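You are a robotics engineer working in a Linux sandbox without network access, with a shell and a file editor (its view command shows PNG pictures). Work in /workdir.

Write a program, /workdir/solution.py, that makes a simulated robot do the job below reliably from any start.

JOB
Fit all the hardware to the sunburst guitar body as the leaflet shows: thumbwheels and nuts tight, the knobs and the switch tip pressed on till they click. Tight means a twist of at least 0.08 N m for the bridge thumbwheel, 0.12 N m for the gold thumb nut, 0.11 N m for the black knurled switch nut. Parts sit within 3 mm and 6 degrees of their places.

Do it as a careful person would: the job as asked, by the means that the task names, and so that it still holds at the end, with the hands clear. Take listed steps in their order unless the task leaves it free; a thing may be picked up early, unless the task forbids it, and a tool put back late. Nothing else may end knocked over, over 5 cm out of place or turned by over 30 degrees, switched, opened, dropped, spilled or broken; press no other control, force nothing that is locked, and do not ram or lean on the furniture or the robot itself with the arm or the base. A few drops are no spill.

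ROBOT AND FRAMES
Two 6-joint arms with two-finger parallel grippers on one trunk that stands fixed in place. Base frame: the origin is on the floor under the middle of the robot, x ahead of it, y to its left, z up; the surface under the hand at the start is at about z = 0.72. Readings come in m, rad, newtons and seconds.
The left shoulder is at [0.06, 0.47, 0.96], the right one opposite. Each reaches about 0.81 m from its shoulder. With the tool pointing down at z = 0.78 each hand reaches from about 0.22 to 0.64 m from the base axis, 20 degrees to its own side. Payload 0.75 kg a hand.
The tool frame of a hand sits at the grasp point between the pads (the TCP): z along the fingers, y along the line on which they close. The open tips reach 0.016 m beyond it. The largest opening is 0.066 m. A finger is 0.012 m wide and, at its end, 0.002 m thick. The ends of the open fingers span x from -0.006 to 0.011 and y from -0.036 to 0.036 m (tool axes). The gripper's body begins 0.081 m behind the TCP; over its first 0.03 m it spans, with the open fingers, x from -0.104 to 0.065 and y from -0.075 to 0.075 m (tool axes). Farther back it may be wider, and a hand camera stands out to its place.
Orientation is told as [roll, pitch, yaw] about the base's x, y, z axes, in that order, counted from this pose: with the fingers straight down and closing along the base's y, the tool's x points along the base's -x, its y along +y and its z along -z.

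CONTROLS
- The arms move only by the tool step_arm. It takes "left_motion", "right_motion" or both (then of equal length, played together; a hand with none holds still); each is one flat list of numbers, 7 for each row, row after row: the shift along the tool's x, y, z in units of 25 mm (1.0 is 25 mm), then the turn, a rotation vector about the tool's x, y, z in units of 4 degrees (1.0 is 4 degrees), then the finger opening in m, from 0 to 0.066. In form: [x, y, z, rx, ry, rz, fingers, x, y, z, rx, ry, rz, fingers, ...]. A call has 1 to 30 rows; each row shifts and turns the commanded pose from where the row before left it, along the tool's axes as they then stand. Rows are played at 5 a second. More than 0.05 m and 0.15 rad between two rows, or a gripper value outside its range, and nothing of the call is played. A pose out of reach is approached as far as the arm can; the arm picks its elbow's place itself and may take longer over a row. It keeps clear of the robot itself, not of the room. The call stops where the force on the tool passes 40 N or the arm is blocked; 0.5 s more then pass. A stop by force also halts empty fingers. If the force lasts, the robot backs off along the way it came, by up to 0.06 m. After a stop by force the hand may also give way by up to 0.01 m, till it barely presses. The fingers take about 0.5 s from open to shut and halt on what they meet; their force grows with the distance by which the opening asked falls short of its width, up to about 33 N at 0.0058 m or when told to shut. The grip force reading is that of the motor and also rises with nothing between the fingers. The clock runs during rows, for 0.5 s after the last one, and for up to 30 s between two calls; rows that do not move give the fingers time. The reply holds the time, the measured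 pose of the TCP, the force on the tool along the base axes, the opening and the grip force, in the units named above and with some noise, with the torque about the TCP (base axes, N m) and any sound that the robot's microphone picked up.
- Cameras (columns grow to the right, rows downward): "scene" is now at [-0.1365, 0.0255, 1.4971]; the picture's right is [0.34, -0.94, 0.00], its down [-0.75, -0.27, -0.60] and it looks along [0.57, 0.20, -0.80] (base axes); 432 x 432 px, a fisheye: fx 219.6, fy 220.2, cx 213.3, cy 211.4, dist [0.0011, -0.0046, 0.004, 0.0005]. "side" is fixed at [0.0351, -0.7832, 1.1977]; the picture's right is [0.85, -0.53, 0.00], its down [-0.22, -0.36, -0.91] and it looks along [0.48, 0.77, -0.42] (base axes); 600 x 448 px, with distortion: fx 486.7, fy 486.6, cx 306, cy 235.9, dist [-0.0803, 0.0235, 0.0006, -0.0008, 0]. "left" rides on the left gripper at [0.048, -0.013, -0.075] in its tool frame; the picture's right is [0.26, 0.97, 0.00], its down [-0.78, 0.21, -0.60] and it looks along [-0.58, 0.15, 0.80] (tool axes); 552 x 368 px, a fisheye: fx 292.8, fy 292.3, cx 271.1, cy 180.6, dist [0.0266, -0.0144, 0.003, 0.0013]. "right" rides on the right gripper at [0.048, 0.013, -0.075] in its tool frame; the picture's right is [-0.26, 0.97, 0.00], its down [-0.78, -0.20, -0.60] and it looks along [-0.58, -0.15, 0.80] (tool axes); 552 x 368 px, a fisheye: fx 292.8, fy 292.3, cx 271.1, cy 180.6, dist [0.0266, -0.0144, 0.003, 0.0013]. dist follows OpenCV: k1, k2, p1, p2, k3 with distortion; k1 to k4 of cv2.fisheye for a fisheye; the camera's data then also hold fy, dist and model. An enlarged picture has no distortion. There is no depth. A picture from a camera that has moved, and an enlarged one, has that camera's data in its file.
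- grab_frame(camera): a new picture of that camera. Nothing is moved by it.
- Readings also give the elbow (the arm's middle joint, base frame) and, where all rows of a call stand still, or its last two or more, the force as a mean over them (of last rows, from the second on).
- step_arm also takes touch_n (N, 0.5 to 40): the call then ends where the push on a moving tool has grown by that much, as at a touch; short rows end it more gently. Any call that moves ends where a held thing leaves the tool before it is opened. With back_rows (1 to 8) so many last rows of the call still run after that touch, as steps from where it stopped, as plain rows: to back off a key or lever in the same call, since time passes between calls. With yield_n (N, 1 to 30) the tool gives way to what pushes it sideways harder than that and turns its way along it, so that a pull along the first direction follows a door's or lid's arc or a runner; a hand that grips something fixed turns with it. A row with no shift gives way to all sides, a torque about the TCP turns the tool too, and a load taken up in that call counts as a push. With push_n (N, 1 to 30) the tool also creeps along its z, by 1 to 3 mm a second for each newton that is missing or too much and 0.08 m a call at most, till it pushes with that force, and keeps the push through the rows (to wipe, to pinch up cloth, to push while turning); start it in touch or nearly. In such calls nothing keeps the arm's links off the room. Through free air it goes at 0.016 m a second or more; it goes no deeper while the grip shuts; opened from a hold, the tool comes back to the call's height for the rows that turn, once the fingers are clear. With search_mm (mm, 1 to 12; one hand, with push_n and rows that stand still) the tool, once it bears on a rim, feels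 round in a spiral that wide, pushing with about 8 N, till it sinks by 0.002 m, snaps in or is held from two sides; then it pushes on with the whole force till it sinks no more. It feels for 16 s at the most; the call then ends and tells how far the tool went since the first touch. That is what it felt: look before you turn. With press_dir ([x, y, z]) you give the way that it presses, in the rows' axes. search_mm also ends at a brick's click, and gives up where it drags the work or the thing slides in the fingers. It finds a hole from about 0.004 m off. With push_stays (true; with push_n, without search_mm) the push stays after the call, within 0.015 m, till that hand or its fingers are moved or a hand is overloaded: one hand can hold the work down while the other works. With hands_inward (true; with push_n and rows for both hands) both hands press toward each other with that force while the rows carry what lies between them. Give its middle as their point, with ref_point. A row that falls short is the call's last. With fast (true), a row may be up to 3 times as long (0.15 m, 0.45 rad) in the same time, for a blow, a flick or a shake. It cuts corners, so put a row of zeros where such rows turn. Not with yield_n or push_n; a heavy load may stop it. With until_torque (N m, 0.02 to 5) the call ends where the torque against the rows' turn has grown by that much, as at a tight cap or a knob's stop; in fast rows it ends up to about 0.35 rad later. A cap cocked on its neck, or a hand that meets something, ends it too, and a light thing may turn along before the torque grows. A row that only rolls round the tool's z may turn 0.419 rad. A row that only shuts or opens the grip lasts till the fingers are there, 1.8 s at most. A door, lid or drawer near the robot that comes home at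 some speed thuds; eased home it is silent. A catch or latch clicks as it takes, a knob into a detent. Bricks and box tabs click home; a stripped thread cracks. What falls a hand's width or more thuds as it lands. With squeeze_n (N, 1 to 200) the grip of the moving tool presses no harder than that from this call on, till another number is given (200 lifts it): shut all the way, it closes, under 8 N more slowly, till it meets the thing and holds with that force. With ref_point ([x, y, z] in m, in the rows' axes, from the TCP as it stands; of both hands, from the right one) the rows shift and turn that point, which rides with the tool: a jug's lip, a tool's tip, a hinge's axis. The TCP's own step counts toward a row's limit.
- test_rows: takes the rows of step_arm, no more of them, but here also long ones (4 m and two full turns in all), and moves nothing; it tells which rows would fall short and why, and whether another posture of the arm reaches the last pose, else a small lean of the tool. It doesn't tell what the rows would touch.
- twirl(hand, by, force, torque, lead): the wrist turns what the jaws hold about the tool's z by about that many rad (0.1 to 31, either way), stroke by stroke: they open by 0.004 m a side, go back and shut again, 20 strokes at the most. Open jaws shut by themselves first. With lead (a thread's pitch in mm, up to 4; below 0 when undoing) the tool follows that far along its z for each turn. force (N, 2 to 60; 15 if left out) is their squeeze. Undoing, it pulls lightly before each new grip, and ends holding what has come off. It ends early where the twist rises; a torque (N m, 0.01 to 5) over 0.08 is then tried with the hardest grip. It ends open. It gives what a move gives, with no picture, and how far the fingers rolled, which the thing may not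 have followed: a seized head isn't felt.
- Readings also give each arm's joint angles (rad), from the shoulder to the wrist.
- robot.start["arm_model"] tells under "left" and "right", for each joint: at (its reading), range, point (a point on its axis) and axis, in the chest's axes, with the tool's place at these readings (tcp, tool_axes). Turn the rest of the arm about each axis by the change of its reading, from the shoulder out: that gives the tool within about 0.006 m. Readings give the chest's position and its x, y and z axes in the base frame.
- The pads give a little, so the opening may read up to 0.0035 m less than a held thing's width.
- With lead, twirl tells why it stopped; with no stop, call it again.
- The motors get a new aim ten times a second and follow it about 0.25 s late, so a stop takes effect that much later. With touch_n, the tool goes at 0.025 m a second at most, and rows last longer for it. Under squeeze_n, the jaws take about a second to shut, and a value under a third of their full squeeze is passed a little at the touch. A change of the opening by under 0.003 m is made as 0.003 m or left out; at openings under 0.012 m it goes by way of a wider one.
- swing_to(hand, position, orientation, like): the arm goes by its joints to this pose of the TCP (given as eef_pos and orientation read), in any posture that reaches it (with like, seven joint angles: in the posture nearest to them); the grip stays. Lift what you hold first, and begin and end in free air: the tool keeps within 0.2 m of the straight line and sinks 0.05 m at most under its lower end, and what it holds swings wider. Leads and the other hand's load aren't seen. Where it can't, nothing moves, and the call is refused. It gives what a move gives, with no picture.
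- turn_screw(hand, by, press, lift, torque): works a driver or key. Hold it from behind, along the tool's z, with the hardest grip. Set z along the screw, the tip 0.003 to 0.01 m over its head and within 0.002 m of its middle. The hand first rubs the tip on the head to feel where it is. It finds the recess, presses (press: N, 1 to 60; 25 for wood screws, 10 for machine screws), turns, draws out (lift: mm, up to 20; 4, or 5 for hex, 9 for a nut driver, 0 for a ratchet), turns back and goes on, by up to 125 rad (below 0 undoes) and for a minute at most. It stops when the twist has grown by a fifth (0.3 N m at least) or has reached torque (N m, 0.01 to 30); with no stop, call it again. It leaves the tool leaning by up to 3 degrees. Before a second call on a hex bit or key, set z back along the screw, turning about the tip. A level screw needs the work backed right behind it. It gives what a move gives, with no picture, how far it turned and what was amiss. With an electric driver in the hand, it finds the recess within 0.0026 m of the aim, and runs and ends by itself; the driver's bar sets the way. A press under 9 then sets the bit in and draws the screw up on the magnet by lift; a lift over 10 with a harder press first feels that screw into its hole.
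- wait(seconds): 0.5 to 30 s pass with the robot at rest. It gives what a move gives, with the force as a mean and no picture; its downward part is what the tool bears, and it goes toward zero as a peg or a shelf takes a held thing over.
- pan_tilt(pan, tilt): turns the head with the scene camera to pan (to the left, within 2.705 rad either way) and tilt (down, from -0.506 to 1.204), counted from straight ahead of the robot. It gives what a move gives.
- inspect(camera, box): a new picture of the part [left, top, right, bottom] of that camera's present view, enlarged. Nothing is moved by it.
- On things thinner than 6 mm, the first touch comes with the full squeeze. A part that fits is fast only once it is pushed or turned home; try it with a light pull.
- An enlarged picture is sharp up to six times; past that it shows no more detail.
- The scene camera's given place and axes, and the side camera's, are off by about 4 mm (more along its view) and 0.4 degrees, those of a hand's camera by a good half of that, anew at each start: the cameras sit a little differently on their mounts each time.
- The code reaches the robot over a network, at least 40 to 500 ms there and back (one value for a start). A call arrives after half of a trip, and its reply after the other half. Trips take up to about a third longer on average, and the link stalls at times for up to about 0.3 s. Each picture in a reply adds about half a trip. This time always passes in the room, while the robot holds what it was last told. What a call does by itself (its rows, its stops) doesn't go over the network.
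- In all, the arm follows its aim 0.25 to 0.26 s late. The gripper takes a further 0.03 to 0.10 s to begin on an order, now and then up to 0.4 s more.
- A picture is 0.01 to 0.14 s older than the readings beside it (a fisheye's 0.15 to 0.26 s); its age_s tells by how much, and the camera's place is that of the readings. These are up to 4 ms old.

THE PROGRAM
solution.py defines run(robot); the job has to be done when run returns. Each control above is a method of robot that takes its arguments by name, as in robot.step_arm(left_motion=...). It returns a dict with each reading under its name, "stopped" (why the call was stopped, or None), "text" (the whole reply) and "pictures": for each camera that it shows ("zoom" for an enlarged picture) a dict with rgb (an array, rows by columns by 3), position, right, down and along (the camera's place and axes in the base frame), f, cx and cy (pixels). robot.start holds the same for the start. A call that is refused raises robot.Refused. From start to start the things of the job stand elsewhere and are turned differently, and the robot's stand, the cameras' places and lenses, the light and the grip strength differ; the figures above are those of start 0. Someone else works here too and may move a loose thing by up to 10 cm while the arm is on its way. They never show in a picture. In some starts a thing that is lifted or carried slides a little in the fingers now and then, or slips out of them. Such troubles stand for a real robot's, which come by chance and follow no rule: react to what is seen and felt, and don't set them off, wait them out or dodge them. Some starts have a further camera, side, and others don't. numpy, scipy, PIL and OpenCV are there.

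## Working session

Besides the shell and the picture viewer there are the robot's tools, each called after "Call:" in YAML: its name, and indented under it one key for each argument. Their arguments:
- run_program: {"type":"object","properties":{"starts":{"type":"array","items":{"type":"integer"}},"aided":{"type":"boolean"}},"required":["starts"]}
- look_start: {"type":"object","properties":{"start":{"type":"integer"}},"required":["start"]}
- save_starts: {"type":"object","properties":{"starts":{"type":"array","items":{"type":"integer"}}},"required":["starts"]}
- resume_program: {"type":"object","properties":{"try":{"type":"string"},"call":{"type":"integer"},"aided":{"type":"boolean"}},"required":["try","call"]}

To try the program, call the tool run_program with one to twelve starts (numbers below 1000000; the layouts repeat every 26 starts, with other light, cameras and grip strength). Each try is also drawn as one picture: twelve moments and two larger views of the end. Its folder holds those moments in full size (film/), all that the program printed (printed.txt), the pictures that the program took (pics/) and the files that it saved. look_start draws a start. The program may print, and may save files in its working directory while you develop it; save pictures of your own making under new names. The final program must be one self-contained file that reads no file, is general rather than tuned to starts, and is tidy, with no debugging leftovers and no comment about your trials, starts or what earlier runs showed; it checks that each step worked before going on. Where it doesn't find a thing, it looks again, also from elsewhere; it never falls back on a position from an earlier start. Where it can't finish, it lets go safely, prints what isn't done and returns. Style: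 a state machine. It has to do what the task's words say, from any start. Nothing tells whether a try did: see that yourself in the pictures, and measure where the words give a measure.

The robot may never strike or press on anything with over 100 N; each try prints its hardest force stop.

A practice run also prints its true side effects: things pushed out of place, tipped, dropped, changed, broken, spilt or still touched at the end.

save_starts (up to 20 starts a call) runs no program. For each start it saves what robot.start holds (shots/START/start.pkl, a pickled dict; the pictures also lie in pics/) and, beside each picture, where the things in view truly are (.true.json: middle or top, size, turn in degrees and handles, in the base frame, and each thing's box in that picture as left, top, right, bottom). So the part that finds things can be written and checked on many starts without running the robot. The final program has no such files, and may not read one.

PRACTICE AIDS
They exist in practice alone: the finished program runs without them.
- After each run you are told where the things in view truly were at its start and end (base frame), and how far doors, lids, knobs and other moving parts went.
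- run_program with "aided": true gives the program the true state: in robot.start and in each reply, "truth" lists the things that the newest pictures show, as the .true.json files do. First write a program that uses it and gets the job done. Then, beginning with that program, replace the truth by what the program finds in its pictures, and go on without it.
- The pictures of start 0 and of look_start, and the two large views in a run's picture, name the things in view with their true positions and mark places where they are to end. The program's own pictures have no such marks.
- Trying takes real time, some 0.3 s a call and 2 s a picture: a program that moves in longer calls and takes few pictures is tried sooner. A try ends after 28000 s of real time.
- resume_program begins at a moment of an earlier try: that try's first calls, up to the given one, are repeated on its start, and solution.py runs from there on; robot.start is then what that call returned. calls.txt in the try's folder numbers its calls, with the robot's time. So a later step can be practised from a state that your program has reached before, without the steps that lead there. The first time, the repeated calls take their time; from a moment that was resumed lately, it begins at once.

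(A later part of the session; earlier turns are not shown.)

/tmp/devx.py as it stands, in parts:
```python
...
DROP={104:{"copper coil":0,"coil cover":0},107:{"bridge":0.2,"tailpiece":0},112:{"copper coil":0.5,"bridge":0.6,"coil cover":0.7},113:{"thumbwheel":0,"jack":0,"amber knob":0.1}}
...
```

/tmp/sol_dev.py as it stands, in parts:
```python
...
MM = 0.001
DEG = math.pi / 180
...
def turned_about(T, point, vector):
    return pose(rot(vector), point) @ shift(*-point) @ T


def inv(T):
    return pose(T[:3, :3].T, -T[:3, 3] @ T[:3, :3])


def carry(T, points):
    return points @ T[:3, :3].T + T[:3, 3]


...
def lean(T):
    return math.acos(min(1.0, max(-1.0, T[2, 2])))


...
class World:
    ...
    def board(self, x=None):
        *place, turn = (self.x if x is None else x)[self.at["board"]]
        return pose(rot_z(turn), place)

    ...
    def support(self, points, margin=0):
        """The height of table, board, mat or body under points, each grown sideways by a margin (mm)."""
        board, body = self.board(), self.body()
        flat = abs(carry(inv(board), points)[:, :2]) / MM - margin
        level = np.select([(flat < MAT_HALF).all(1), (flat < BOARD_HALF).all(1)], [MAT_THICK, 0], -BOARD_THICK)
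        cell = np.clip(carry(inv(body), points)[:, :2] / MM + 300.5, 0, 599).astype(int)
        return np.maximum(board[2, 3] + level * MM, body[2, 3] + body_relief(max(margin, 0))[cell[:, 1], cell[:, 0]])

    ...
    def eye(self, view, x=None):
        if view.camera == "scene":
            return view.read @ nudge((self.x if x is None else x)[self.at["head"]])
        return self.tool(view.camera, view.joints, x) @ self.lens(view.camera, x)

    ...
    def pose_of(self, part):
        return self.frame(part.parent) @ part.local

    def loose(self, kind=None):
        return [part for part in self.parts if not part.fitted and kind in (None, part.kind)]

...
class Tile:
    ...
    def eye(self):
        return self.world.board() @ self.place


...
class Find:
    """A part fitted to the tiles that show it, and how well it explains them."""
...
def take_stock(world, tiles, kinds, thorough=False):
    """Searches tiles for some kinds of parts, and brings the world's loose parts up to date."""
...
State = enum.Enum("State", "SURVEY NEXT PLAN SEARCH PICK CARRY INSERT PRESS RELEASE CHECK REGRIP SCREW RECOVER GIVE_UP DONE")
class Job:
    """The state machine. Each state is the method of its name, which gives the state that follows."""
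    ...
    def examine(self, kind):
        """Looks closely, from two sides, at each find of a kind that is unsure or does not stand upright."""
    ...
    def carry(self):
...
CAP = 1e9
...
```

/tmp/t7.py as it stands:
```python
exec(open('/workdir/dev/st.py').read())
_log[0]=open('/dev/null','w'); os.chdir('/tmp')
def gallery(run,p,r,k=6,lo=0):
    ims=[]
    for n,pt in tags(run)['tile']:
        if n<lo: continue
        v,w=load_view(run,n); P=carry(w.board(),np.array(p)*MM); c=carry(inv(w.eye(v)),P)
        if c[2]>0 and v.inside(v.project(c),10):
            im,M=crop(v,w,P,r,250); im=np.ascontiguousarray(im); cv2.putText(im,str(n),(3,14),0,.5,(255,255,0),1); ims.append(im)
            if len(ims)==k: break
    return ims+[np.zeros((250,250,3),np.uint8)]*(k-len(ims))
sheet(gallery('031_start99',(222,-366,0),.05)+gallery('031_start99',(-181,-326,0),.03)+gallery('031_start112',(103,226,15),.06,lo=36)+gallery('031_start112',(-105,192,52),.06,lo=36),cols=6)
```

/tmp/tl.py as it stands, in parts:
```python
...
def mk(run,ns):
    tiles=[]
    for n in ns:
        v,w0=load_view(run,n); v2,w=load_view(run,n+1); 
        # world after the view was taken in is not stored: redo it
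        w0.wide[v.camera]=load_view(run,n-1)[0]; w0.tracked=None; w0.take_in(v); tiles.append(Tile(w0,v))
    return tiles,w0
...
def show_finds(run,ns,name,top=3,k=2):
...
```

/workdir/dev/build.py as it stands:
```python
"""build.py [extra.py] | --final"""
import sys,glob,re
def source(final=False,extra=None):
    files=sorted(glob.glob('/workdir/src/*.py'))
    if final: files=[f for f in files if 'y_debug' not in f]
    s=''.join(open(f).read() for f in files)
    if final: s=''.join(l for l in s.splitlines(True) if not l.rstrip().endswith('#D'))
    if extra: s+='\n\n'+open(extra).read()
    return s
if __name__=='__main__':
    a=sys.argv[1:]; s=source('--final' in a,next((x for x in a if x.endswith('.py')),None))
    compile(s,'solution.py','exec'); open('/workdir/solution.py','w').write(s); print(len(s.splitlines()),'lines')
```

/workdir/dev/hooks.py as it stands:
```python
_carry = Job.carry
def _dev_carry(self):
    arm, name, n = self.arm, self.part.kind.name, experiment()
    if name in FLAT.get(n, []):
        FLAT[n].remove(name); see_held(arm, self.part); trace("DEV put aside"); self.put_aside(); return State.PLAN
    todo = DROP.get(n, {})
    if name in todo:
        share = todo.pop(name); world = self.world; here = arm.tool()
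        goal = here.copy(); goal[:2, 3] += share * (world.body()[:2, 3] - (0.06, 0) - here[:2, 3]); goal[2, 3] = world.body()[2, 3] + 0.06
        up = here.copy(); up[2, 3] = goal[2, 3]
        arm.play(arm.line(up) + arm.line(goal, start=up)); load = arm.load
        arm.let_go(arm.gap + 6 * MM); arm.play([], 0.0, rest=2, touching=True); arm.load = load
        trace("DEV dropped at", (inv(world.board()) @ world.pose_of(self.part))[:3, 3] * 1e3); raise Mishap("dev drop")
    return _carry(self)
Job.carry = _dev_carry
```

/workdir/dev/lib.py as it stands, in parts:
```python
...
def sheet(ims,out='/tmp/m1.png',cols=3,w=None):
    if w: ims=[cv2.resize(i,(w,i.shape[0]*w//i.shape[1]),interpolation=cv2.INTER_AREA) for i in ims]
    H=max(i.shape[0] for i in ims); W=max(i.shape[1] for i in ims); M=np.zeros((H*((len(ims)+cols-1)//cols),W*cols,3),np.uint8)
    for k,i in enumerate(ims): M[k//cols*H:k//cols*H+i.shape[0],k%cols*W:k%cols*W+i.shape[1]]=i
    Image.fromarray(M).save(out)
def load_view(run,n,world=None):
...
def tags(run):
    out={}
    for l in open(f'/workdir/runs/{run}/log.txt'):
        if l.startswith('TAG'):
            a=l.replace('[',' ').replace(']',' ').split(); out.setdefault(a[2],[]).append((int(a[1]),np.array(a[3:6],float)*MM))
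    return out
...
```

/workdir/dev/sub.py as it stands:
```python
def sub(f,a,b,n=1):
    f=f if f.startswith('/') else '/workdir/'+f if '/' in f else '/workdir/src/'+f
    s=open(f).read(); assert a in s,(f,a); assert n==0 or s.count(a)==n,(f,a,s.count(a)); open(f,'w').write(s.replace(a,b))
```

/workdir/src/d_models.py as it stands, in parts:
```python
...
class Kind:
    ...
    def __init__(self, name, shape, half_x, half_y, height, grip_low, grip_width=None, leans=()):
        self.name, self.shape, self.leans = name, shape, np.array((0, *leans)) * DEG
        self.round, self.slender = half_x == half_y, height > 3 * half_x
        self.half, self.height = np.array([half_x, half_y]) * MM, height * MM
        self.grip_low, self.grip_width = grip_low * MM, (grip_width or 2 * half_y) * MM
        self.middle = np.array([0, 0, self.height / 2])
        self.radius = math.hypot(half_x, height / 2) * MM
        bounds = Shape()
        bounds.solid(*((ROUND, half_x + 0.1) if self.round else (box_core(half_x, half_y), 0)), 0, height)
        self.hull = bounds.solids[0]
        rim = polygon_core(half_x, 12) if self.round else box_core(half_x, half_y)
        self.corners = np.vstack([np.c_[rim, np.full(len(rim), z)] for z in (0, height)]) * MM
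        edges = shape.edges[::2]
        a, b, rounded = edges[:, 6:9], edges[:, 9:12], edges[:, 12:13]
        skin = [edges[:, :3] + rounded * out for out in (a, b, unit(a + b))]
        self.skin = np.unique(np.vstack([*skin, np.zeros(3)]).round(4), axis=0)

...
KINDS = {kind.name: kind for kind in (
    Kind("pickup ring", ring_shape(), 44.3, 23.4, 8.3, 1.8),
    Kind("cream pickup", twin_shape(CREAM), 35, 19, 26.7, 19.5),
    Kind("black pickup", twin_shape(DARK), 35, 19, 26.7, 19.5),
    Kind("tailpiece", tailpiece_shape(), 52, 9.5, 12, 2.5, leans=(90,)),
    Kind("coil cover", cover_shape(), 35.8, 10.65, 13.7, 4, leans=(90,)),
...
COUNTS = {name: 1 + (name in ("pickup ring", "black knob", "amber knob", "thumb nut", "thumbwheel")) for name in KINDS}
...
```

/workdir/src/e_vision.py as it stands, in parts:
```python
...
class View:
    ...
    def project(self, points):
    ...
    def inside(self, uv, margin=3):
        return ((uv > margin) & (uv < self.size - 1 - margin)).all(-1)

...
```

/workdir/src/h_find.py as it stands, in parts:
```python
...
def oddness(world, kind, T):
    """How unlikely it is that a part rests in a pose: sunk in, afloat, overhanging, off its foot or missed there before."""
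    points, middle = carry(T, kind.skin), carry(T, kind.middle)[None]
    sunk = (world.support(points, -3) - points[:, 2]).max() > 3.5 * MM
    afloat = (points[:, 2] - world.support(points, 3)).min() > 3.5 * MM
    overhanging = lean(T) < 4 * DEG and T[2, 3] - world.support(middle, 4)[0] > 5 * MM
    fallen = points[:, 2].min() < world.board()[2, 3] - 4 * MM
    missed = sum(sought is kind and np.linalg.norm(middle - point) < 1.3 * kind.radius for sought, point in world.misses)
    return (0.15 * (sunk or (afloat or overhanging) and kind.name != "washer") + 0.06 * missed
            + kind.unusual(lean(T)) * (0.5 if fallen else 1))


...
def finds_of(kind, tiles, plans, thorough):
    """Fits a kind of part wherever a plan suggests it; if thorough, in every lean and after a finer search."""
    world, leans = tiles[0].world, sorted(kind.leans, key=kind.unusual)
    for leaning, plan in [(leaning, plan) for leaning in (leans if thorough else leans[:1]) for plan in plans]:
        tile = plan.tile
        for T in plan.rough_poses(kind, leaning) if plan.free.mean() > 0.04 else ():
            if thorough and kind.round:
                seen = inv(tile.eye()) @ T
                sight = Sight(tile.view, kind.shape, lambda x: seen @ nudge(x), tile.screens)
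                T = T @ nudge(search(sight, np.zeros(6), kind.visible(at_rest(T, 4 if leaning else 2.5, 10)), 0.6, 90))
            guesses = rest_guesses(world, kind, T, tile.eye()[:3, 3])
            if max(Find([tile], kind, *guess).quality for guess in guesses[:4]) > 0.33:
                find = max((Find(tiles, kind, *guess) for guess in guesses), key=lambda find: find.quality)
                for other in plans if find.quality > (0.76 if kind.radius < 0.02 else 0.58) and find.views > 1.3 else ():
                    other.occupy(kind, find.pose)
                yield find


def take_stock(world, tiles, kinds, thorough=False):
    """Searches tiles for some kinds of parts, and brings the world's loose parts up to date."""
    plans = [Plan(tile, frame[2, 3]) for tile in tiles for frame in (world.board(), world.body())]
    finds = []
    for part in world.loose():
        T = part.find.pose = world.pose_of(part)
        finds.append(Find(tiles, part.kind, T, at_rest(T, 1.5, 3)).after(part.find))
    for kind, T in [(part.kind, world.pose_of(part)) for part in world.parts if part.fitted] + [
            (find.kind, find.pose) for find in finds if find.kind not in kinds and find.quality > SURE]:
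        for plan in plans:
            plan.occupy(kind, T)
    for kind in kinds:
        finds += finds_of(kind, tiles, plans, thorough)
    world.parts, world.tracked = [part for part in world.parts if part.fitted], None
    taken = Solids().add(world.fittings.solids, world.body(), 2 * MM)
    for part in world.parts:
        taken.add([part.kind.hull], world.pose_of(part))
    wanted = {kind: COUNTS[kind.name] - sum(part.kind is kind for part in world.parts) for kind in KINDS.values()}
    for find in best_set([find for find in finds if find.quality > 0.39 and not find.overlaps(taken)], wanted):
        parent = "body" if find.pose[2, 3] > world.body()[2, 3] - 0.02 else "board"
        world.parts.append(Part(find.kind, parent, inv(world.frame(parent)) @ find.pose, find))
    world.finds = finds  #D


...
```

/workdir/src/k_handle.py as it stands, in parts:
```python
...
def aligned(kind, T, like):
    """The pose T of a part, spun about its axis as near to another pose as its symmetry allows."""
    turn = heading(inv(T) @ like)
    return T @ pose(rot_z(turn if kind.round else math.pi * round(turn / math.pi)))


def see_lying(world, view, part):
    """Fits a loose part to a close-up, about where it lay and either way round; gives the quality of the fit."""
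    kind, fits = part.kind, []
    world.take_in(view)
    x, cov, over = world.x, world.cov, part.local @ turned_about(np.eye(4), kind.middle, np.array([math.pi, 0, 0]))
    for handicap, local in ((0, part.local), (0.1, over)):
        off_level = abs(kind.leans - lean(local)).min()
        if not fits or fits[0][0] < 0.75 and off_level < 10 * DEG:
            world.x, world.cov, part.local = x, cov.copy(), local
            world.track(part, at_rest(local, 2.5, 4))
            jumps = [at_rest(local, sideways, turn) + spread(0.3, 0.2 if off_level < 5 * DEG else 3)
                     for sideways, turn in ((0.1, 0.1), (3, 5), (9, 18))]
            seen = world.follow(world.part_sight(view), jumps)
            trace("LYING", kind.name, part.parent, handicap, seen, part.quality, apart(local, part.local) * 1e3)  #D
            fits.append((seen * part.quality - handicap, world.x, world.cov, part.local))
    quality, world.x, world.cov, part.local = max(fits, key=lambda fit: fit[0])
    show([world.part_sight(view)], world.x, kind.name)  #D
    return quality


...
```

```bash
cd /workdir && python3 - <<'EOF'
exec(open('/workdir/dev/sub.py').read())
sub('d_models.py','''        self.radius = math.hypot(half_x, height / 2) * MM
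''','''        self.over = turned_about(np.eye(4), self.middle, np.array([math.pi, 0, 0]))
        self.radius = math.hypot(half_x, height / 2) * MM
''')
sub('d_models.py','''        self.round, self.slender = half_x == half_y, height > 3 * half_x
''','''        self.round, self.slender = half_x == half_y, height > 3 * half_x
        self.reversible = self.round and height < half_x
''')
sub('k_handle.py','''    x, cov, over = world.x, world.cov, part.local @ turned_about(np.eye(4), kind.middle, np.array([math.pi, 0, 0]))
    for handicap, local in ((0, part.local), (0.1, over)):
''','''    x, cov = world.x, world.cov
    for handicap, local in ((0, part.local), (0 if kind.reversible else 0.1, part.local @ kind.over)):
''')
sub('k_handle.py','''    """The pose T of a part, spun about its axis as near to another pose as its symmetry allows."""
''','''    """The pose T of a part, turned as near to another pose as its symmetry allows."""
    if kind.reversible and T[:3, 2] @ like[:3, 2] < 0:
        T = T @ kind.over
''')
EOF
grep "STATE\|LYING\|MISHAP\|CHECK\|HELD" runs/028_start21/log.txt | sed -n 14,50p | cut -c1-140
cat > /tmp/t12.py <<'EOF'
exec(open('/tmp/tl.py').read())
from multiprocessing import Pool
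def job(a):
    run,n,name,p=a; v,w=load_view(run,n); P=carry(w.board(),np.array(p)*MM); c=carry(inv(w.eye(v)),P)
    if not(c[2]>0 and v.inside(v.project(c),25)): return None
    tiles,w=mk(run,[n]); w.parts=[q for q in w.parts if q.kind.name!=name or q.fitted]
    for q in w.loose(): q.find=Find([],q.kind,w.pose_of(q),np.eye(6)); q.find.quality=.7; q.find.views=1
    take_stock(w,tiles,[KINDS[name]],True); F=[f for f in w.finds if f.kind.name==name and f.views]; d=lambda f: np.linalg.norm(carry(f.pose,f.kind.middle)-P)
    t=max([f for f in F if d(f)<.007],key=lambda f:f.quality,default=None); b=max([f for f in F if d(f)>.02],key=lambda f:f.quality,default=None)
    return '%d f%d true %s | false %s'%(n,v.focus[0],t and '%.2f/%d'%(t.quality,lean(t.pose)/DEG),b and '%.2f/%d %s'%(b.quality,lean(b.pose)/DEG,((inv(w.board())@b.pose)[:3,3]*1e3).round()))
for run,name,p,lo,hi in (('031_start99','thumbwheel',(-183,-326,0),0,140),('028_start21','thumbwheel',(-183,-326,0),0,94),('031_start112','copper coil',(-108,194,53),36,120),('031_start112','bridge',(-1,-129,52),190,300)):
    print(run,name); [print('  ',r) for r in Pool(2).map(job,[(run,n,name,p) for n,_ in tags(run)['tile'] if lo<n<hi],1) if r]
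EOF
time python3 /tmp/t12.py
```

```text
STATE RELEASE thumbwheel tries 2 real 649 cpu 58.1 pic 52
STATE CHECK thumbwheel tries 2 real 655 cpu 58.2 pic 52
CHECK thumbwheel seen True q 0.538 xyz [ 0.7 -0.1  7.6] axis [-0.8  0.7] yaw -77.8 fastened False
STATE REGRIP thumbwheel tries 3 real 660 cpu 58.3 pic 54
STATE SCREW thumbwheel tries 3 real 693 cpu 59.2 pic 58
STATE CHECK thumbwheel tries 3 real 997 cpu 60.5 pic 66
CHECK thumbwheel seen True q 0.672 xyz [-0.3 -0.   2.6] axis [0.8 0.4] yaw -0.000141 fastened True
STATE NEXT thumbwheel tries 3 real 1002 cpu 60.7 pic 68
STATE PLAN thumbwheel tries 0 real 1002 cpu 60.7 pic 68
STATE SEARCH thumbwheel tries 1 real 1002 cpu 60.7 pic 68
STATE PLAN thumbwheel tries 1 real 1239 cpu 123 pic 92
STATE PICK thumbwheel tries 2 real 1239 cpu 124 pic 92
LYING thumbwheel board True 0.516 [-0.5 -0.4 -0.  -1.2 -8.  12.9]
STATE CARRY thumbwheel tries 2 real 1272 cpu 125 pic 96
HELD 17.5 [  0.8   0.1  -0.3  -4.1  -1.7 -10. ] 0.574
STATE PLAN thumbwheel tries 2 real 1305 cpu 125 pic 99
STATE PICK thumbwheel tries 3 real 1306 cpu 126 pic 99
LYING thumbwheel board True 0.45 [  0.4   1.4  -1.    0.3  -0.2 -18.3]
MISHAP PICK the fingers do not get round the part
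STATE RECOVER thumbwheel tries 4 real 1493 cpu 127 pic 105
MISHAP RECOVER stopped in row 1 (right hand): the force on the tool passed its limit at 40 N (the readings are from after the stop); the com
STATE RECOVER thumbwheel tries 5 real 1500 cpu 127 pic 105
STATE SEARCH thumbwheel tries 6 real 1507 cpu 127 pic 105
STATE GIVE_UP thumbwheel tries 6 real 2162 cpu 262 pic 199
STATE NEXT thumbwheel tries 0 real 2169 cpu 262 pic 199
STATE PLAN tailpiece tries 0 real 2169 cpu 262 pic 199
STATE PICK tailpiece tries 1 real 2170 cpu 263 pic 199
LYING tailpiece board True 0.997 [  0.1   0.5   0.1  -7.1 -12.9  -0. ]
STATE CARRY tailpiece tries 1 real 2214 cpu 263 pic 204
HELD 18.2 [-0.8 -0.4 -1.4 20.2  4.1 -2.1] 0.971
STATE PLAN tailpiece tries 1 real 2247 cpu 264 pic 207
STATE PICK tailpiece tries 2 real 2247 cpu 264 pic 207
LYING tailpiece body True 0.888 [  0.9  -0.6   0.    2.3 -25.3  -1.6]
STATE CARRY tailpiece tries 2 real 2289 cpu 264 pic 212
HELD 18.2 [ -0.1   0.3  -0.9 -12.3   3.1  -1.1] 0.92
STATE INSERT tailpiece tries 2 real 2291 cpu 264 pic 213
STATE RELEASE tailpiece tries 2 real 2362 cpu 265 pic 223
031_start99 thumbwheel
   22 f552 true None | false 0.72/0 [   8. -281.    0.]
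   102 f552 true None | false None
   104 f553 true 0.55/93 | false None
   108 f552 true 0.55/90 | false 0.49/89 [-158. -227.    9.]
   110 f553 true 0.66/89 | false 0.52/91 [-229. -427.    0.]
   114 f552 true None | false None
028_start21 thumbwheel
   22 f552 true None | false 0.58/0 [   8. -281.    0.]
   90 f552 true 0.51/90 | false 0.34/0 [-157. -228.    0.]
   92 f552 true 0.44/89 | false None
031_start112 copper coil
   38 f552 true 0.34/92 | false None
   40 f552 true 0.50/89 | false None
   54 f552 true 0.35/89 | false None
   86 f552 true None | false None
   104 f552 true 0.40/89 | false None
031_start112 bridge
   192 f551 true 0.36/0 | false None
   194 f552 true 0.35/0 | false None
   204 f552 true 0.46/1 | false None
   206 f552 true 0.34/0 | false None
   212 f551 true None | false None
   214 f552 true 0.37/0 | false None
   244 f552 true 0.51/0 | false None
   250 f551 true None | false None
   252 f551 true 0.34/0 | false None
   254 f552 true 0.34/0 | false None
real	0m23.386s
user	0m41.775s
sys	0m0.636s
```

```bash
cd /workdir && python3 - <<'EOF'
exec(open('/workdir/dev/sub.py').read())
sub('h_find.py','''    overhanging = lean(T) < 4 * DEG and T[2, 3] - world.support(middle, 4)[0] > 5 * MM
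''','''    under = world.support(middle + np.outer((0, -0.8, 0.8), T[:3, 0] * kind.half[0]), 4)
    overhanging = lean(T) < 4 * DEG and T[2, 3] - max(under[0], under[1:].min()) > 5 * MM
''')
sub('h_find.py',"for guess in guesses[:4]) > 0.33:","for guess in guesses[:4]) > 0.3:")
sub('h_find.py',"if find.quality > 0.39 and not","if find.quality > 0.37 and not")
EOF
python3 - <<'EOF'
import os,collections,re
R=collections.defaultdict(list)
for r in sorted(os.listdir('/workdir/runs')):
    f='/workdir/runs/%s/log.txt'%r
    if os.path.exists(f):
        real=t=cpu=0
        for l in open(f):
            if l.startswith('STATE') and ' real ' in l: a=l.split(); real=float(a[a.index('real')+1]); cpu=float(a[a.index('cpu')+1]); tt=t
            elif l[:4] in('L t ','R t '): t=float(l.split()[2])
        if real: R[r[:3]].append((real,tt,cpu))
for k,v in R.items(): print(k,len(v),'real/sim %.2f'%(sum(a[0] for a in v)/sum(a[1] for a in v)),'max real %.0f sim %.0f cpu %.0f'%max(v))
EOF
(time python3 dev/det2.py) > /tmp/det2.out 2>&1; grep -v "^031" /tmp/det2.out | tail -5; grep "\[16, 18\]" /tmp/det2.out | cut -d' ' -f1,4 | tr '\n' ' '; python3 /tmp/an.py | cut -c1-110 | grep -v "bad 0.[0-2]"
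```

```text
018 8 real/sim 3.13 max real 9238 sim 3266 cpu 678
019 12 real/sim 2.85 max real 3002 sim 1241 cpu 148
021 12 real/sim 2.58 max real 3307 sim 1250 cpu 163
024 12 real/sim 2.27 max real 2435 sim 1019 cpu 81
025 12 real/sim 2.84 max real 1935 sim 659 cpu 57
026 12 real/sim 2.62 max real 1320 sim 537 cpu 59
028 12 real/sim 2.83 max real 11256 sim 4165 cpu 471
031 12 real/sim 2.24 max real 1843 sim 712 cpu 93

real	4m1.516s
user	7m52.463s
sys	0m0.810s
031_start93 20 031_start113 20 031_start112 20 031_start99 19 031_start107 20 031_start103 20 031_start104 20 031_start95 19 031_start101 20 031_start100 19 031_start129 20 031_start97 20 cols match worst sect col spill spill2
amber knob    q min 0.69 min [ 0.6   0.56  0.45 -0.03] med [0.77 0.72 0.67 0.23 0.   0.  ] maxsp [0. 0.]
black knob    q min 0.50 min [ 0.31  0.22  0.2  -0.11] med [0.68 0.62 0.57 0.14 0.   0.  ] maxsp [0.03 0.03]
      bad 0.39 lean 90 [0.45 0.42 0.2  0.26 0.24 0.24] [152. 229.  14.] v 0.7
      bad 0.34 lean 90 [0.4  0.38 0.28 0.05 0.1  0.1 ] [-184. -433.    3.] v 1.0
black pickup  q min 0.59 min [0.53 0.5  0.43 0.07] med [0.55 0.53 0.49 0.25 0.   0.  ] maxsp [0.03 0.03]
bridge        q min 0.56 min [0.52 0.49 0.4  0.02] med [0.59 0.56 0.5  0.09 0.   0.  ] maxsp [0. 0.]
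      bad 0.37 lean 89 [0.38 0.2  0.21 0.06 0.01 0.01] [-191. -297.   -2.] v 1.6
coil cover    q min 0.93 min [0.77 0.64 0.67 0.13] med [0.89 0.85 0.84 0.27 0.   0.  ] maxsp [0.02 0.02]
copper coil   q min 0.80 min [0.59 0.56 0.53 0.16] med [0.67 0.62 0.58 0.28 0.01 0.01] maxsp [0.04 0.04]
      bad 0.36 lean 2 [0.27 0.2  0.14 0.23 0.15 0.15] [-102.  259.   13.] v 2.0
      bad 0.33 lean 2 [0.32 0.21 0.15 0.21 0.21 0.21] [-82. 259.  13.] v 2.0
cream pickup  q min 0.59 min [0.47 0.43 0.37 0.02] med [0.56 0.54 0.48 0.25 0.   0.  ] maxsp [0.02 0.02]
jack          q min 0.56 min [0.46 0.44 0.32 0.11] med [0.5  0.47 0.36 0.19 0.   0.  ] maxsp [0.02 0.02]
pickup ring   q min 0.77 min [0.65 0.59 0.54 0.13] med [0.73 0.7  0.64 0.27 0.   0.  ] maxsp [0.01 0.01]
switch nut    q min 0.57 min [ 0.59  0.53  0.49 -0.05] med [0.69 0.64 0.58 0.01 0.   0.  ] maxsp [0.01 0.01]
switch tip    q min 0.68 min [0.62 0.46 0.43 0.12] med [0.72 0.62 0.58 0.18 0.   0.  ] maxsp [0. 0.]
      bad 0.35 lean 90 [ 0.52  0.34  0.32 -0.18  0.    0.  ] [-123.  216.   50.] v 1.0
      bad 0.31 lean 89 [ 0.48  0.33  0.27 -0.18  0.    0.  ] [-186. -437.   -4.] v 1.0
tailpiece     q min 0.75 min [0.54 0.48 0.41 0.24] med [0.65 0.61 0.54 0.28 0.   0.  ] maxsp [0.01 0.01]
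thumb nut     q min 0.56 min [0.51 0.44 0.44 0.14] med [0.67 0.63 0.53 0.2  0.   0.  ] maxsp [0. 0.]
thumbwheel    q min 0.58 min [0.49 0.44 0.29 0.01] med [0.7  0.67 0.58 0.12 0.   0.  ] maxsp [0.1 0.1]
      bad 0.36 lean 91 [0.54 0.51 0.33 0.09 0.07 0.07] [ 88. -82.  54.] v 1.0
      bad 0.36 lean 88 [0.53 0.51 0.25 0.09 0.06 0.06] [ 88. -82.  54.] v 1.0
washer        q min 0.99 min [0.85 0.84 0.83 0.21] med [0.9  0.88 0.88 0.32 0.   0.  ] maxsp [0. 0.]
2 bridge 244 q 0.66 lean 0 [0.68 0.67 0.63 0.1  0.   0.  ] [   1. -122.   52.] v 1.0
2 bridge 248 q 0.50 lean 0 [ 0.57  0.53  0.44 -0.    0.    0.  ] [   0. -121.   52.] v 1.0
2 bridge 212 q 0.48 lean 0 [ 0.56  0.54  0.45 -0.06  0.    0.  ] [   1. -122.   52.] v 2.0
2 bridge 252 q 0.47 lean 1 [ 0.54  0.53  0.48 -0.05  0.    0.  ] [   0. -123.   52.] v 2.0
2 bridge 244 q 0.46 lean 89 [0.3  0.27 0.16 0.32 0.   0.  ] [   0. -125.   52.] v 1.0
2 copper coil 38 q 0.48 lean 88 [ 0.61  0.57  0.51 -0.02  0.02  0.02] [-108.  194.   53.] v 2.0
2 thumbwheel 108 q 0.62 lean 90 [0.53 0.4  0.25 0.25 0.   0.  ] [-184. -326.    0.] v 2.0
-2 bridge 216 q 0.53 lean 90 [0.62 0.36 0.34 0.24 0.29 0.29] [ 138. -377.    7.] v 1.0
-2 bridge 216 q 0.53 lean 90 [0.63 0.32 0.35 0.23 0.3  0.3 ] [ 135. -389.    7.] v 1.0
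-2 bridge 216 q 0.48 lean 90 [0.61 0.15 0.3  0.23 0.38 0.38] [ 137. -383.    7.] v 1.0
-2 copper coil 38 q 0.54 lean 3 [0.43 0.39 0.27 0.27 0.13 0.13] [-92. 259.  13.] v 2.0
-2 thumbwheel 108 q 0.50 lean 0 [0.35 0.27 0.22 0.23 0.04 0.04] [ -85. -430.    3.] v 1.0
-2 thumbwheel 136 q 0.46 lean 91 [0.55 0.53 0.23 0.18 0.   0.  ] [ -62. -385.    9.] v 1.0
-2 thumbwheel 86 q 0.44 lean 90 [0.66 0.05 0.02 0.28 0.24 0.24] [-179.   66.    0.] v 0.7
-2 thumbwheel 120 q 0.43 lean 90 [0.65 0.38 0.25 0.29 0.41 0.41] [ 122. -329.    9.] v 1.0
-2 thumbwheel 102 q 0.39 lean 89 [0.59 0.41 0.17 0.24 0.15 0.15] [ -83. -280.    9.] v 0.5
-2 thumbwheel 78 q 0.39 lean 90 [0.47 0.06 0.06 0.34 0.24 0.24] [-219.    1.    0.] v 1.0
-2 thumbwheel 112 q 0.39 lean 90 [0.62 0.13 0.05 0.2  0.06 0.06] [  67. -327.    9.] v 1.0
-2 thumbwheel 120 q 0.38 lean 90 [0.62 0.61 0.39 0.05 0.07 0.07] [ 87. -85.  54.] v 1.0
-2 thumbwheel 136 q 0.38 lean 90 [0.55 0.3  0.15 0.15 0.11 0.11] [  69. -327.    9.] v 2.0
-2 thumbwheel 136 q 0.37 lean 1 [0.26 0.18 0.11 0.23 0.02 0.02] [ -93. -426.    3.] v 1.0
-2 thumbwheel 98 q 0.37 lean 90 [0.57 0.35 0.16 0.2  0.22 0.22] [105. 287.   9.] v 1.0
-2 thumbwheel 94 q 0.37 lean 0 [0.26 0.24 0.15 0.2  0.04 0.04] [-184. -334.   -6.] v 0.5
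-2 thumbwheel 86 q 0.36 lean 0 [0.35 0.28 0.21 0.19 0.28 0.28] [ 34. 313.   3.] v 1.0
```

```bash
cd /workdir && for s in 100 95; do grep "STOCK\|LYING" runs/031_start$s/log.txt | head -5 | cut -c1-420; done; python3 - <<'EOF'
exec(open('/tmp/an.py').read().split('if __name')[0])
for run in ('031_start95','031_start100'):
    C=collections.Counter(d['kind'] for d in D if d['run']==run and d['chosen']); print(run,dict(C))
    for d in D:
        if d['run']==run and d['free'] and d['q']>.3: print('  ',d['kind'],round(d['q'],2),round(d['lean']),d['at'].round(),d['odd'],d['R'].round(2).tolist())
EOF
cat > /tmp/t13.py <<'EOF'
exec(open('/tmp/tl.py').read())
print([n for n,p in tags('031_start100')['tile']])
sheet(show_finds('031_start100',[20,22],'bridge',1)[:2]+show_finds('031_start100',[32,34],'bridge',1)[:2],cols=4)
EOF
python3 /tmp/t13.py
```

```text
STOCK 19 switch tip boa [  22 -361    5] 89 q0.84; black knob boa [-166 -489    6] 178 q0.71; switch nut boa [  45 -273    0] 0 q0.59
STOCK 19 switch tip boa [  22 -360    5] 89 q0.81; black knob boa [-166 -489    6] 178 q0.71; jack boa [ -91 -419    0] 0 q0.60; amber knob boa [  68 -335    0] 1 q0.62; switch nut boa [  45 -273    0] 0 q0.59
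STOCK 19 switch tip boa [  22 -360    5] 88 q0.79; black knob boa [-166 -489    6] 178 q0.70
STOCK 19 switch tip boa [  22 -360    5] 88 q0.79; black knob boa [-166 -489    6] 178 q0.70
STOCK 19 switch tip boa [  22 -360    5] 88 q0.79; black knob boa [-166 -489    6] 178 q0.70
STOCK 19 coil cover boa [-176  395    1] 14 q1.03; switch tip boa [ 115 -338    5] 88 q0.82; black knob boa [-189 -284   -9] 1 q0.52
LYING washer board True 1.01 [ -0.7  -0.8   0.3 -16.   -5.   -0.2]
STOCK 19 coil cover boa [-176  395    1] 14 q1.03; switch tip boa [ 115 -338    5] 88 q0.82; black knob boa [-188 -286   -9] 2 q0.54
LYING black knob board False 0.193 [-0. -0.  0.  0.  0.  0.]
STOCK 19 coil cover boa [-176  395    1] 14 q1.03; black knob boa [-182 -285   -5] 27 q0.76; switch tip boa [ 115 -338    5] 88 q0.82
031_start95 {'coil cover': 1, 'pickup ring': 2, 'tailpiece': 1, 'washer': 1, 'copper coil': 1, 'amber knob': 2, 'cream pickup': 1, 'thumb nut': 2, 'black pickup': 1, 'thumbwheel': 2, 'bridge': 1, 'switch nut': 1, 'jack': 1, 'switch tip': 1, 'black knob': 1}
   switch tip 0.31 90 [-186. -437.   -4.] 0.0 [[0.48, 0.33, 0.27, -0.18, 0.0, 0.0, 1.0]]
   black knob 0.34 90 [-184. -433.    3.] 0.04264526503756136 [[0.4, 0.38, 0.28, 0.05, 0.1, 0.1, 1.0]]
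   black knob 0.3 179 [-185. -432.   -1.] 0.04264526503756136 [[0.37, 0.34, 0.14, 0.05, 0.01, 0.01, 1.0]]
031_start100 {'pickup ring': 2, 'coil cover': 1, 'tailpiece': 1, 'washer': 1, 'copper coil': 1, 'black pickup': 1, 'amber knob': 2, 'cream pickup': 1, 'switch tip': 1, 'thumb nut': 2, 'thumbwheel': 2, 'jack': 1, 'black knob': 2, 'switch nut': 1}
   bridge 0.37 90 [-191. -297.   -2.] 0.03 [[0.38, 0.16, 0.17, 0.11, 0.01, 0.01, 0.91], [0.37, 0.27, 0.27, -0.02, 0.01, 0.01, 0.65]]
   black knob 0.31 90 [143. 229.  14.] 0.08529053007512272 [[0.38, 0.34, 0.11, 0.23, 0.15, 0.15, 0.4]]
   black knob 0.3 89 [145. 229.  12.] 0.08529053007512272 [[0.37, 0.33, 0.11, 0.23, 0.15, 0.15, 0.4]]
   black knob 0.3 90 [145. 229.  12.] 0.08529053007512272 [[0.36, 0.31, 0.1, 0.25, 0.15, 0.15, 0.4]]
[16, 18, 20, 22, 24, 26, 28, 30, 32, 34, 36, 38, 40, 42, 44, 46, 48, 50, 52, 54, 56, 58, 60, 62, 64, 66, 68, 70, 72, 74, 76, 78, 80, 82, 84, 127, 129]
031_start100 [20, 22] bridge [-184.44 -297.28   -1.97] lean 90 q 0.37 views 1.5
```

View /tmp/m1.png

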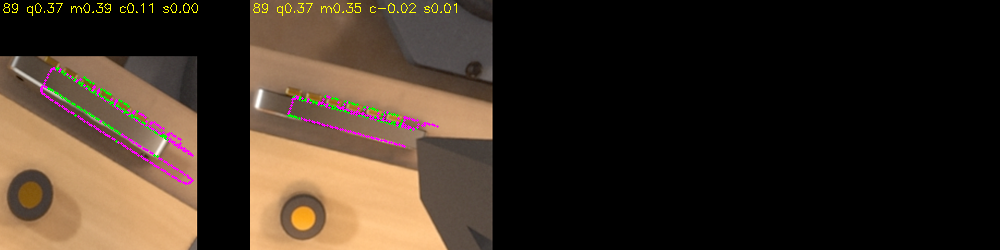

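```bash
cd /workdir && grep "black knob" runs/031_start95/log.txt | grep "STATE\|CHECK\|LYING\|^PLAN" | cut -c1-130 | head -30; grep "black knob" runs/028_start17/log.txt | grep "STATE SEARCH\|CHECK b\|LYING\|^PLAN\|GIVE" | cut -c1-130 | head; cat > /tmp/t13.py <<'EOF'
exec(open('/tmp/t7.py').read().split('sheet(')[0])
sheet(gallery('031_start95',(-185,-433,0),.04,lo=0)+gallery('028_start17',(-185,-433,0),.04),cols=6)
EOF
python3 /tmp/t13.py
```

```text
STATE PLAN black knob tries 0 real 423 cpu 38.5 pic 45
PLAN black knob right from board [-188.4 -285.8   -8.7] lean 2.9 cost 2.09 9.19 tilt 28 exact True skew 0 gap 35.8 arc 0
STATE PICK black knob tries 1 real 445 cpu 41.9 pic 49
LYING black knob board False 0.193 [-0. -0.  0.  0.  0.  0.]
STATE SEARCH black knob tries 2 real 460 cpu 42.3 pic 51
STATE PLAN black knob tries 2 real 595 cpu 52.2 pic 75
PLAN black knob right from board [-181.8 -284.8   -4.8] lean 27.3 cost 1.01 7.2 tilt 40 exact True skew 0 gap 35.8 arc 0
STATE PICK black knob tries 3 real 595 cpu 52.4 pic 75
LYING black knob board True 0.651 [-1.1  0.4  1.   9.4 26.9  5.2]
STATE CARRY black knob tries 3 real 623 cpu 52.9 pic 79
STATE INSERT black knob tries 3 real 625 cpu 53.1 pic 80
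STATE PRESS black knob tries 3 real 732 cpu 54.8 pic 98
STATE RELEASE black knob tries 3 real 778 cpu 54.9 pic 98
STATE CHECK black knob tries 3 real 802 cpu 54.9 pic 98
CHECK black knob seen True q 0.626 xyz [0.5 0.2 2.4] axis [-1.4 -0.6] yaw 45.1 fastened True
STATE NEXT black knob tries 3 real 806 cpu 55.1 pic 100
STATE PLAN black knob tries 0 real 806 cpu 55.1 pic 100
PLAN black knob right from board [-180.5 -431.9   -4.9] lean 28.9 cost 0.00488 7.85 tilt 28 exact True skew 0 gap 35.8 arc 0
STATE PICK black knob tries 1 real 806 cpu 55.3 pic 100
LYING black knob board True 0.839 [  0.1  -0.1   1.2 -19.1  17.6 -10.6]
STATE CARRY black knob tries 1 real 828 cpu 55.9 pic 104
STATE PLAN black knob tries 1 real 862 cpu 56.2 pic 107
PLAN black knob left from body [-90.   0.   0.] lean 0 cost 1.37 2.1 tilt 15 exact True skew 0 gap 35.8 arc 0
STATE PICK black knob tries 2 real 862 cpu 56.2 pic 107
LYING black knob body True 0.939 [ 0.5 -0.5  0.6  5.2 -1.5 -0.1]
STATE CARRY black knob tries 2 real 897 cpu 56.7 pic 111
STATE INSERT black knob tries 2 real 899 cpu 56.9 pic 112
STATE PRESS black knob tries 2 real 948 cpu 57.7 pic 122
STATE RELEASE black knob tries 2 real 970 cpu 57.8 pic 122
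STATE CHECK black knob tries 2 real 995 cpu 57.8 pic 122
PLAN black knob right from board [-190.3 -285.9   -8.7] lean 3.21 cost 2.02 8.67 tilt 28 exact True skew 0 gap 35.8 arc 0
LYING black knob board False 0.25 [ 0.  0. -0. -0. -0. -0.]
STATE SEARCH black knob tries 2 real 7261 cpu 317 pic 462
PLAN black knob right from board [-190.1 -285.7   -8.9] lean 2.79 cost 2.07 8.79 tilt 28 exact True skew 0 gap 35.8 arc 0
LYING black knob board True 0.479 [   5.8   -0.4    3.8    9.  -367.8   18. ]
PLAN black knob right from board [-184.3 -286.1   -5.2] lean 21.3 cost 1.28 7.39 tilt 40 exact True skew 0 gap 35.8 arc 0
LYING black knob board True 0.649 [ -0.9   2.3   0.7  50.5 -23.3  20.6]
STATE CHECK black knob tries 4 real 7555 cpu 338 pic 487
CHECK black knob seen True q 0.75 xyz [ 0.1 -0.   2.7] axis [-0.8 -1.4] yaw 60 fastened True
PLAN black knob right from board [-181.9 -432.    -5.1] lean 27.7 cost 0.00349 7.35 tilt 28 exact True skew 0 gap 35.8 arc 0
```

View /tmp/m1.png

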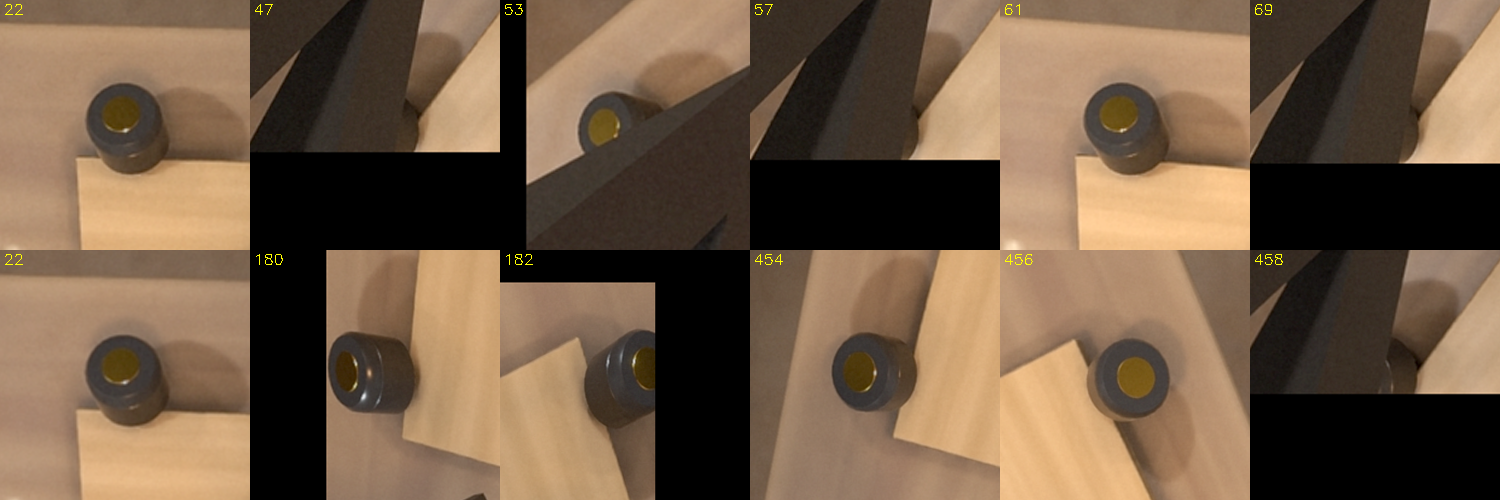

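```bash
cd /workdir && python3 - <<'EOF'
import os,re,collections
L=collections.defaultdict(dict)
for r in sorted(os.listdir('runs')):
    f='runs/%s/log.txt'%r
    if r[:3]>='017' and os.path.exists(f):
        s=int(r[9:])
        for l in open(f):
            if l.startswith('STOCK'):
                P=re.findall(r'([a-z][a-z ]+) bo[ad] \[ *(-?\d+) +(-?\d+) +(-?\d+)\] (\d+) q([\d.]+)',l)
                L[s%26][r]=[(p[0].strip(),int(p[1]),int(p[2]),int(p[4])) for p in P if int(p[4])>8 and float(p[5])>.5 and not(p[0].strip()=='switch tip' and int(p[1])>-170)],l.split()[1]; break
for k in sorted(L):
    r=max(L[k]); print(k,r,L[k][r][1],*['%s(%d,%d)%d'%p for p in L[k][r][0]])
EOF
cat > /tmp/t13.py <<'EOF'
exec(open('/tmp/t7.py').read().split('sheet(')[0])
sheet(gallery('031_start100',(-166,-489,-2),.04,lo=0),cols=6)
EOF
python3 /tmp/t13.py; cat dev/go.sh
```

```text
0 031_start104 20 amber knob(-181,-385)30
1 019_start27 20 amber knob(-180,-339)31
2 026_start28 20
3 031_start107 20
4 026_start30 20 amber knob(-179,-274)32 black knob(-182,-325)89
6 026_start32 19
7 026_start33 20
8 031_start112 20 amber knob(-181,-271)30
9 031_start113 20 switch tip(-186,-362)90
10 026_start36 20 amber knob(-189,-268)89
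11 026_start37 20
12 026_start38 20 black knob(-54,-457)86 jack(13,-451)78
13 026_start39 20 jack(-56,-451)76
14 028_start14 20
15 031_start93 20 amber knob(-180,-376)30
16 028_start16 20
17 031_start95 19 coil cover(-176,395)14
18 028_start18 20
19 031_start97 20 switch tip(-178,-363)89
20 028_start20 20 amber knob(-187,-367)89 black knob(19,-455)86
21 031_start99 20 amber knob(-180,-372)30 thumbwheel(225,-365)93
22 031_start100 19 black knob(-166,-489)178
23 031_start101 20 black knob(-85,-458)86
24 028_start24 20
25 031_start129 20 black knob(-1,-459)86 thumb nut(-157,-456)89
#!/bin/bash
# go.sh 'DEV dict' [extra code file]
cd /workdir; echo "DEV = $1" > /tmp/devx.py; [ -n "$2" ] && cat $2 >> /tmp/devx.py; python3 dev/build.py /tmp/devx.py; python3 -m pyflakes solution.py 2>/dev/null | head
```

View /tmp/m1.png

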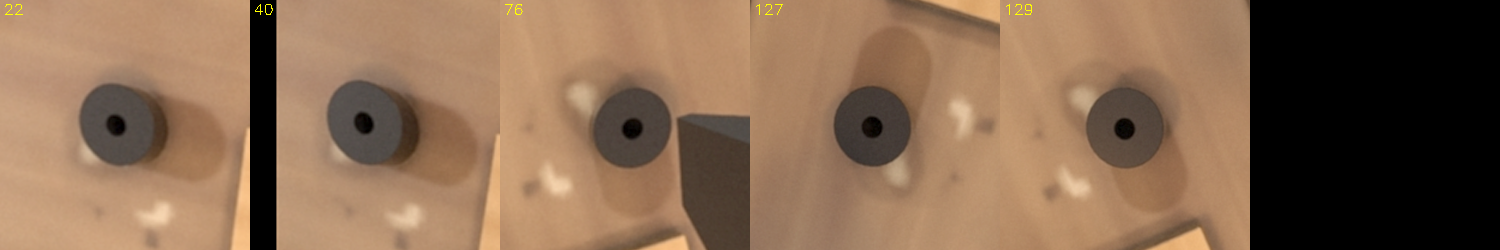

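```bash
cd /workdir && cat >> dev/hooks.py <<'EOF'
_plan = Job.plan
def _dev_plan(self):
    kind = self.step.kind
    if ODD and self.part not in self.world.parts:
        self.examine(kind)
        odd = [p for p in self.world.loose(kind) if lean(p.local) > 10 * DEG]
        if sum(p.kind is kind for p in self.world.parts) < COUNTS[kind.name] and self.tries == 0:
            self.last_seen = carry(self.world.board(), np.array([-0.15, -0.33, 0])); self.part = None
            return State.SEARCH
        if odd and not any(p.parent == "body" for p in self.world.loose(kind)): self.part = odd[0]
    return _plan(self)
Job.plan = _dev_plan
EOF
cat > /tmp/x.py <<'EOF'
FLAT={}; DROP={138:{'copper coil':0.8,'bridge':0.6},110:{'thumbwheel':0.9,'switch nut':0.5}}; CAP=1600; ODD=True
EOF
cat dev/hooks.py >> /tmp/x.py; dev/go.sh '{125:[0],151:[0],126:[14,3],127:[14,15],155:[2,4],108:[14,12],114:[12,13],116:[14,16],117:[16,17,19],124:[12,14],138:[7,3],110:[0,17,18]}' /tmp/x.py
```

```text
2816 lines
```

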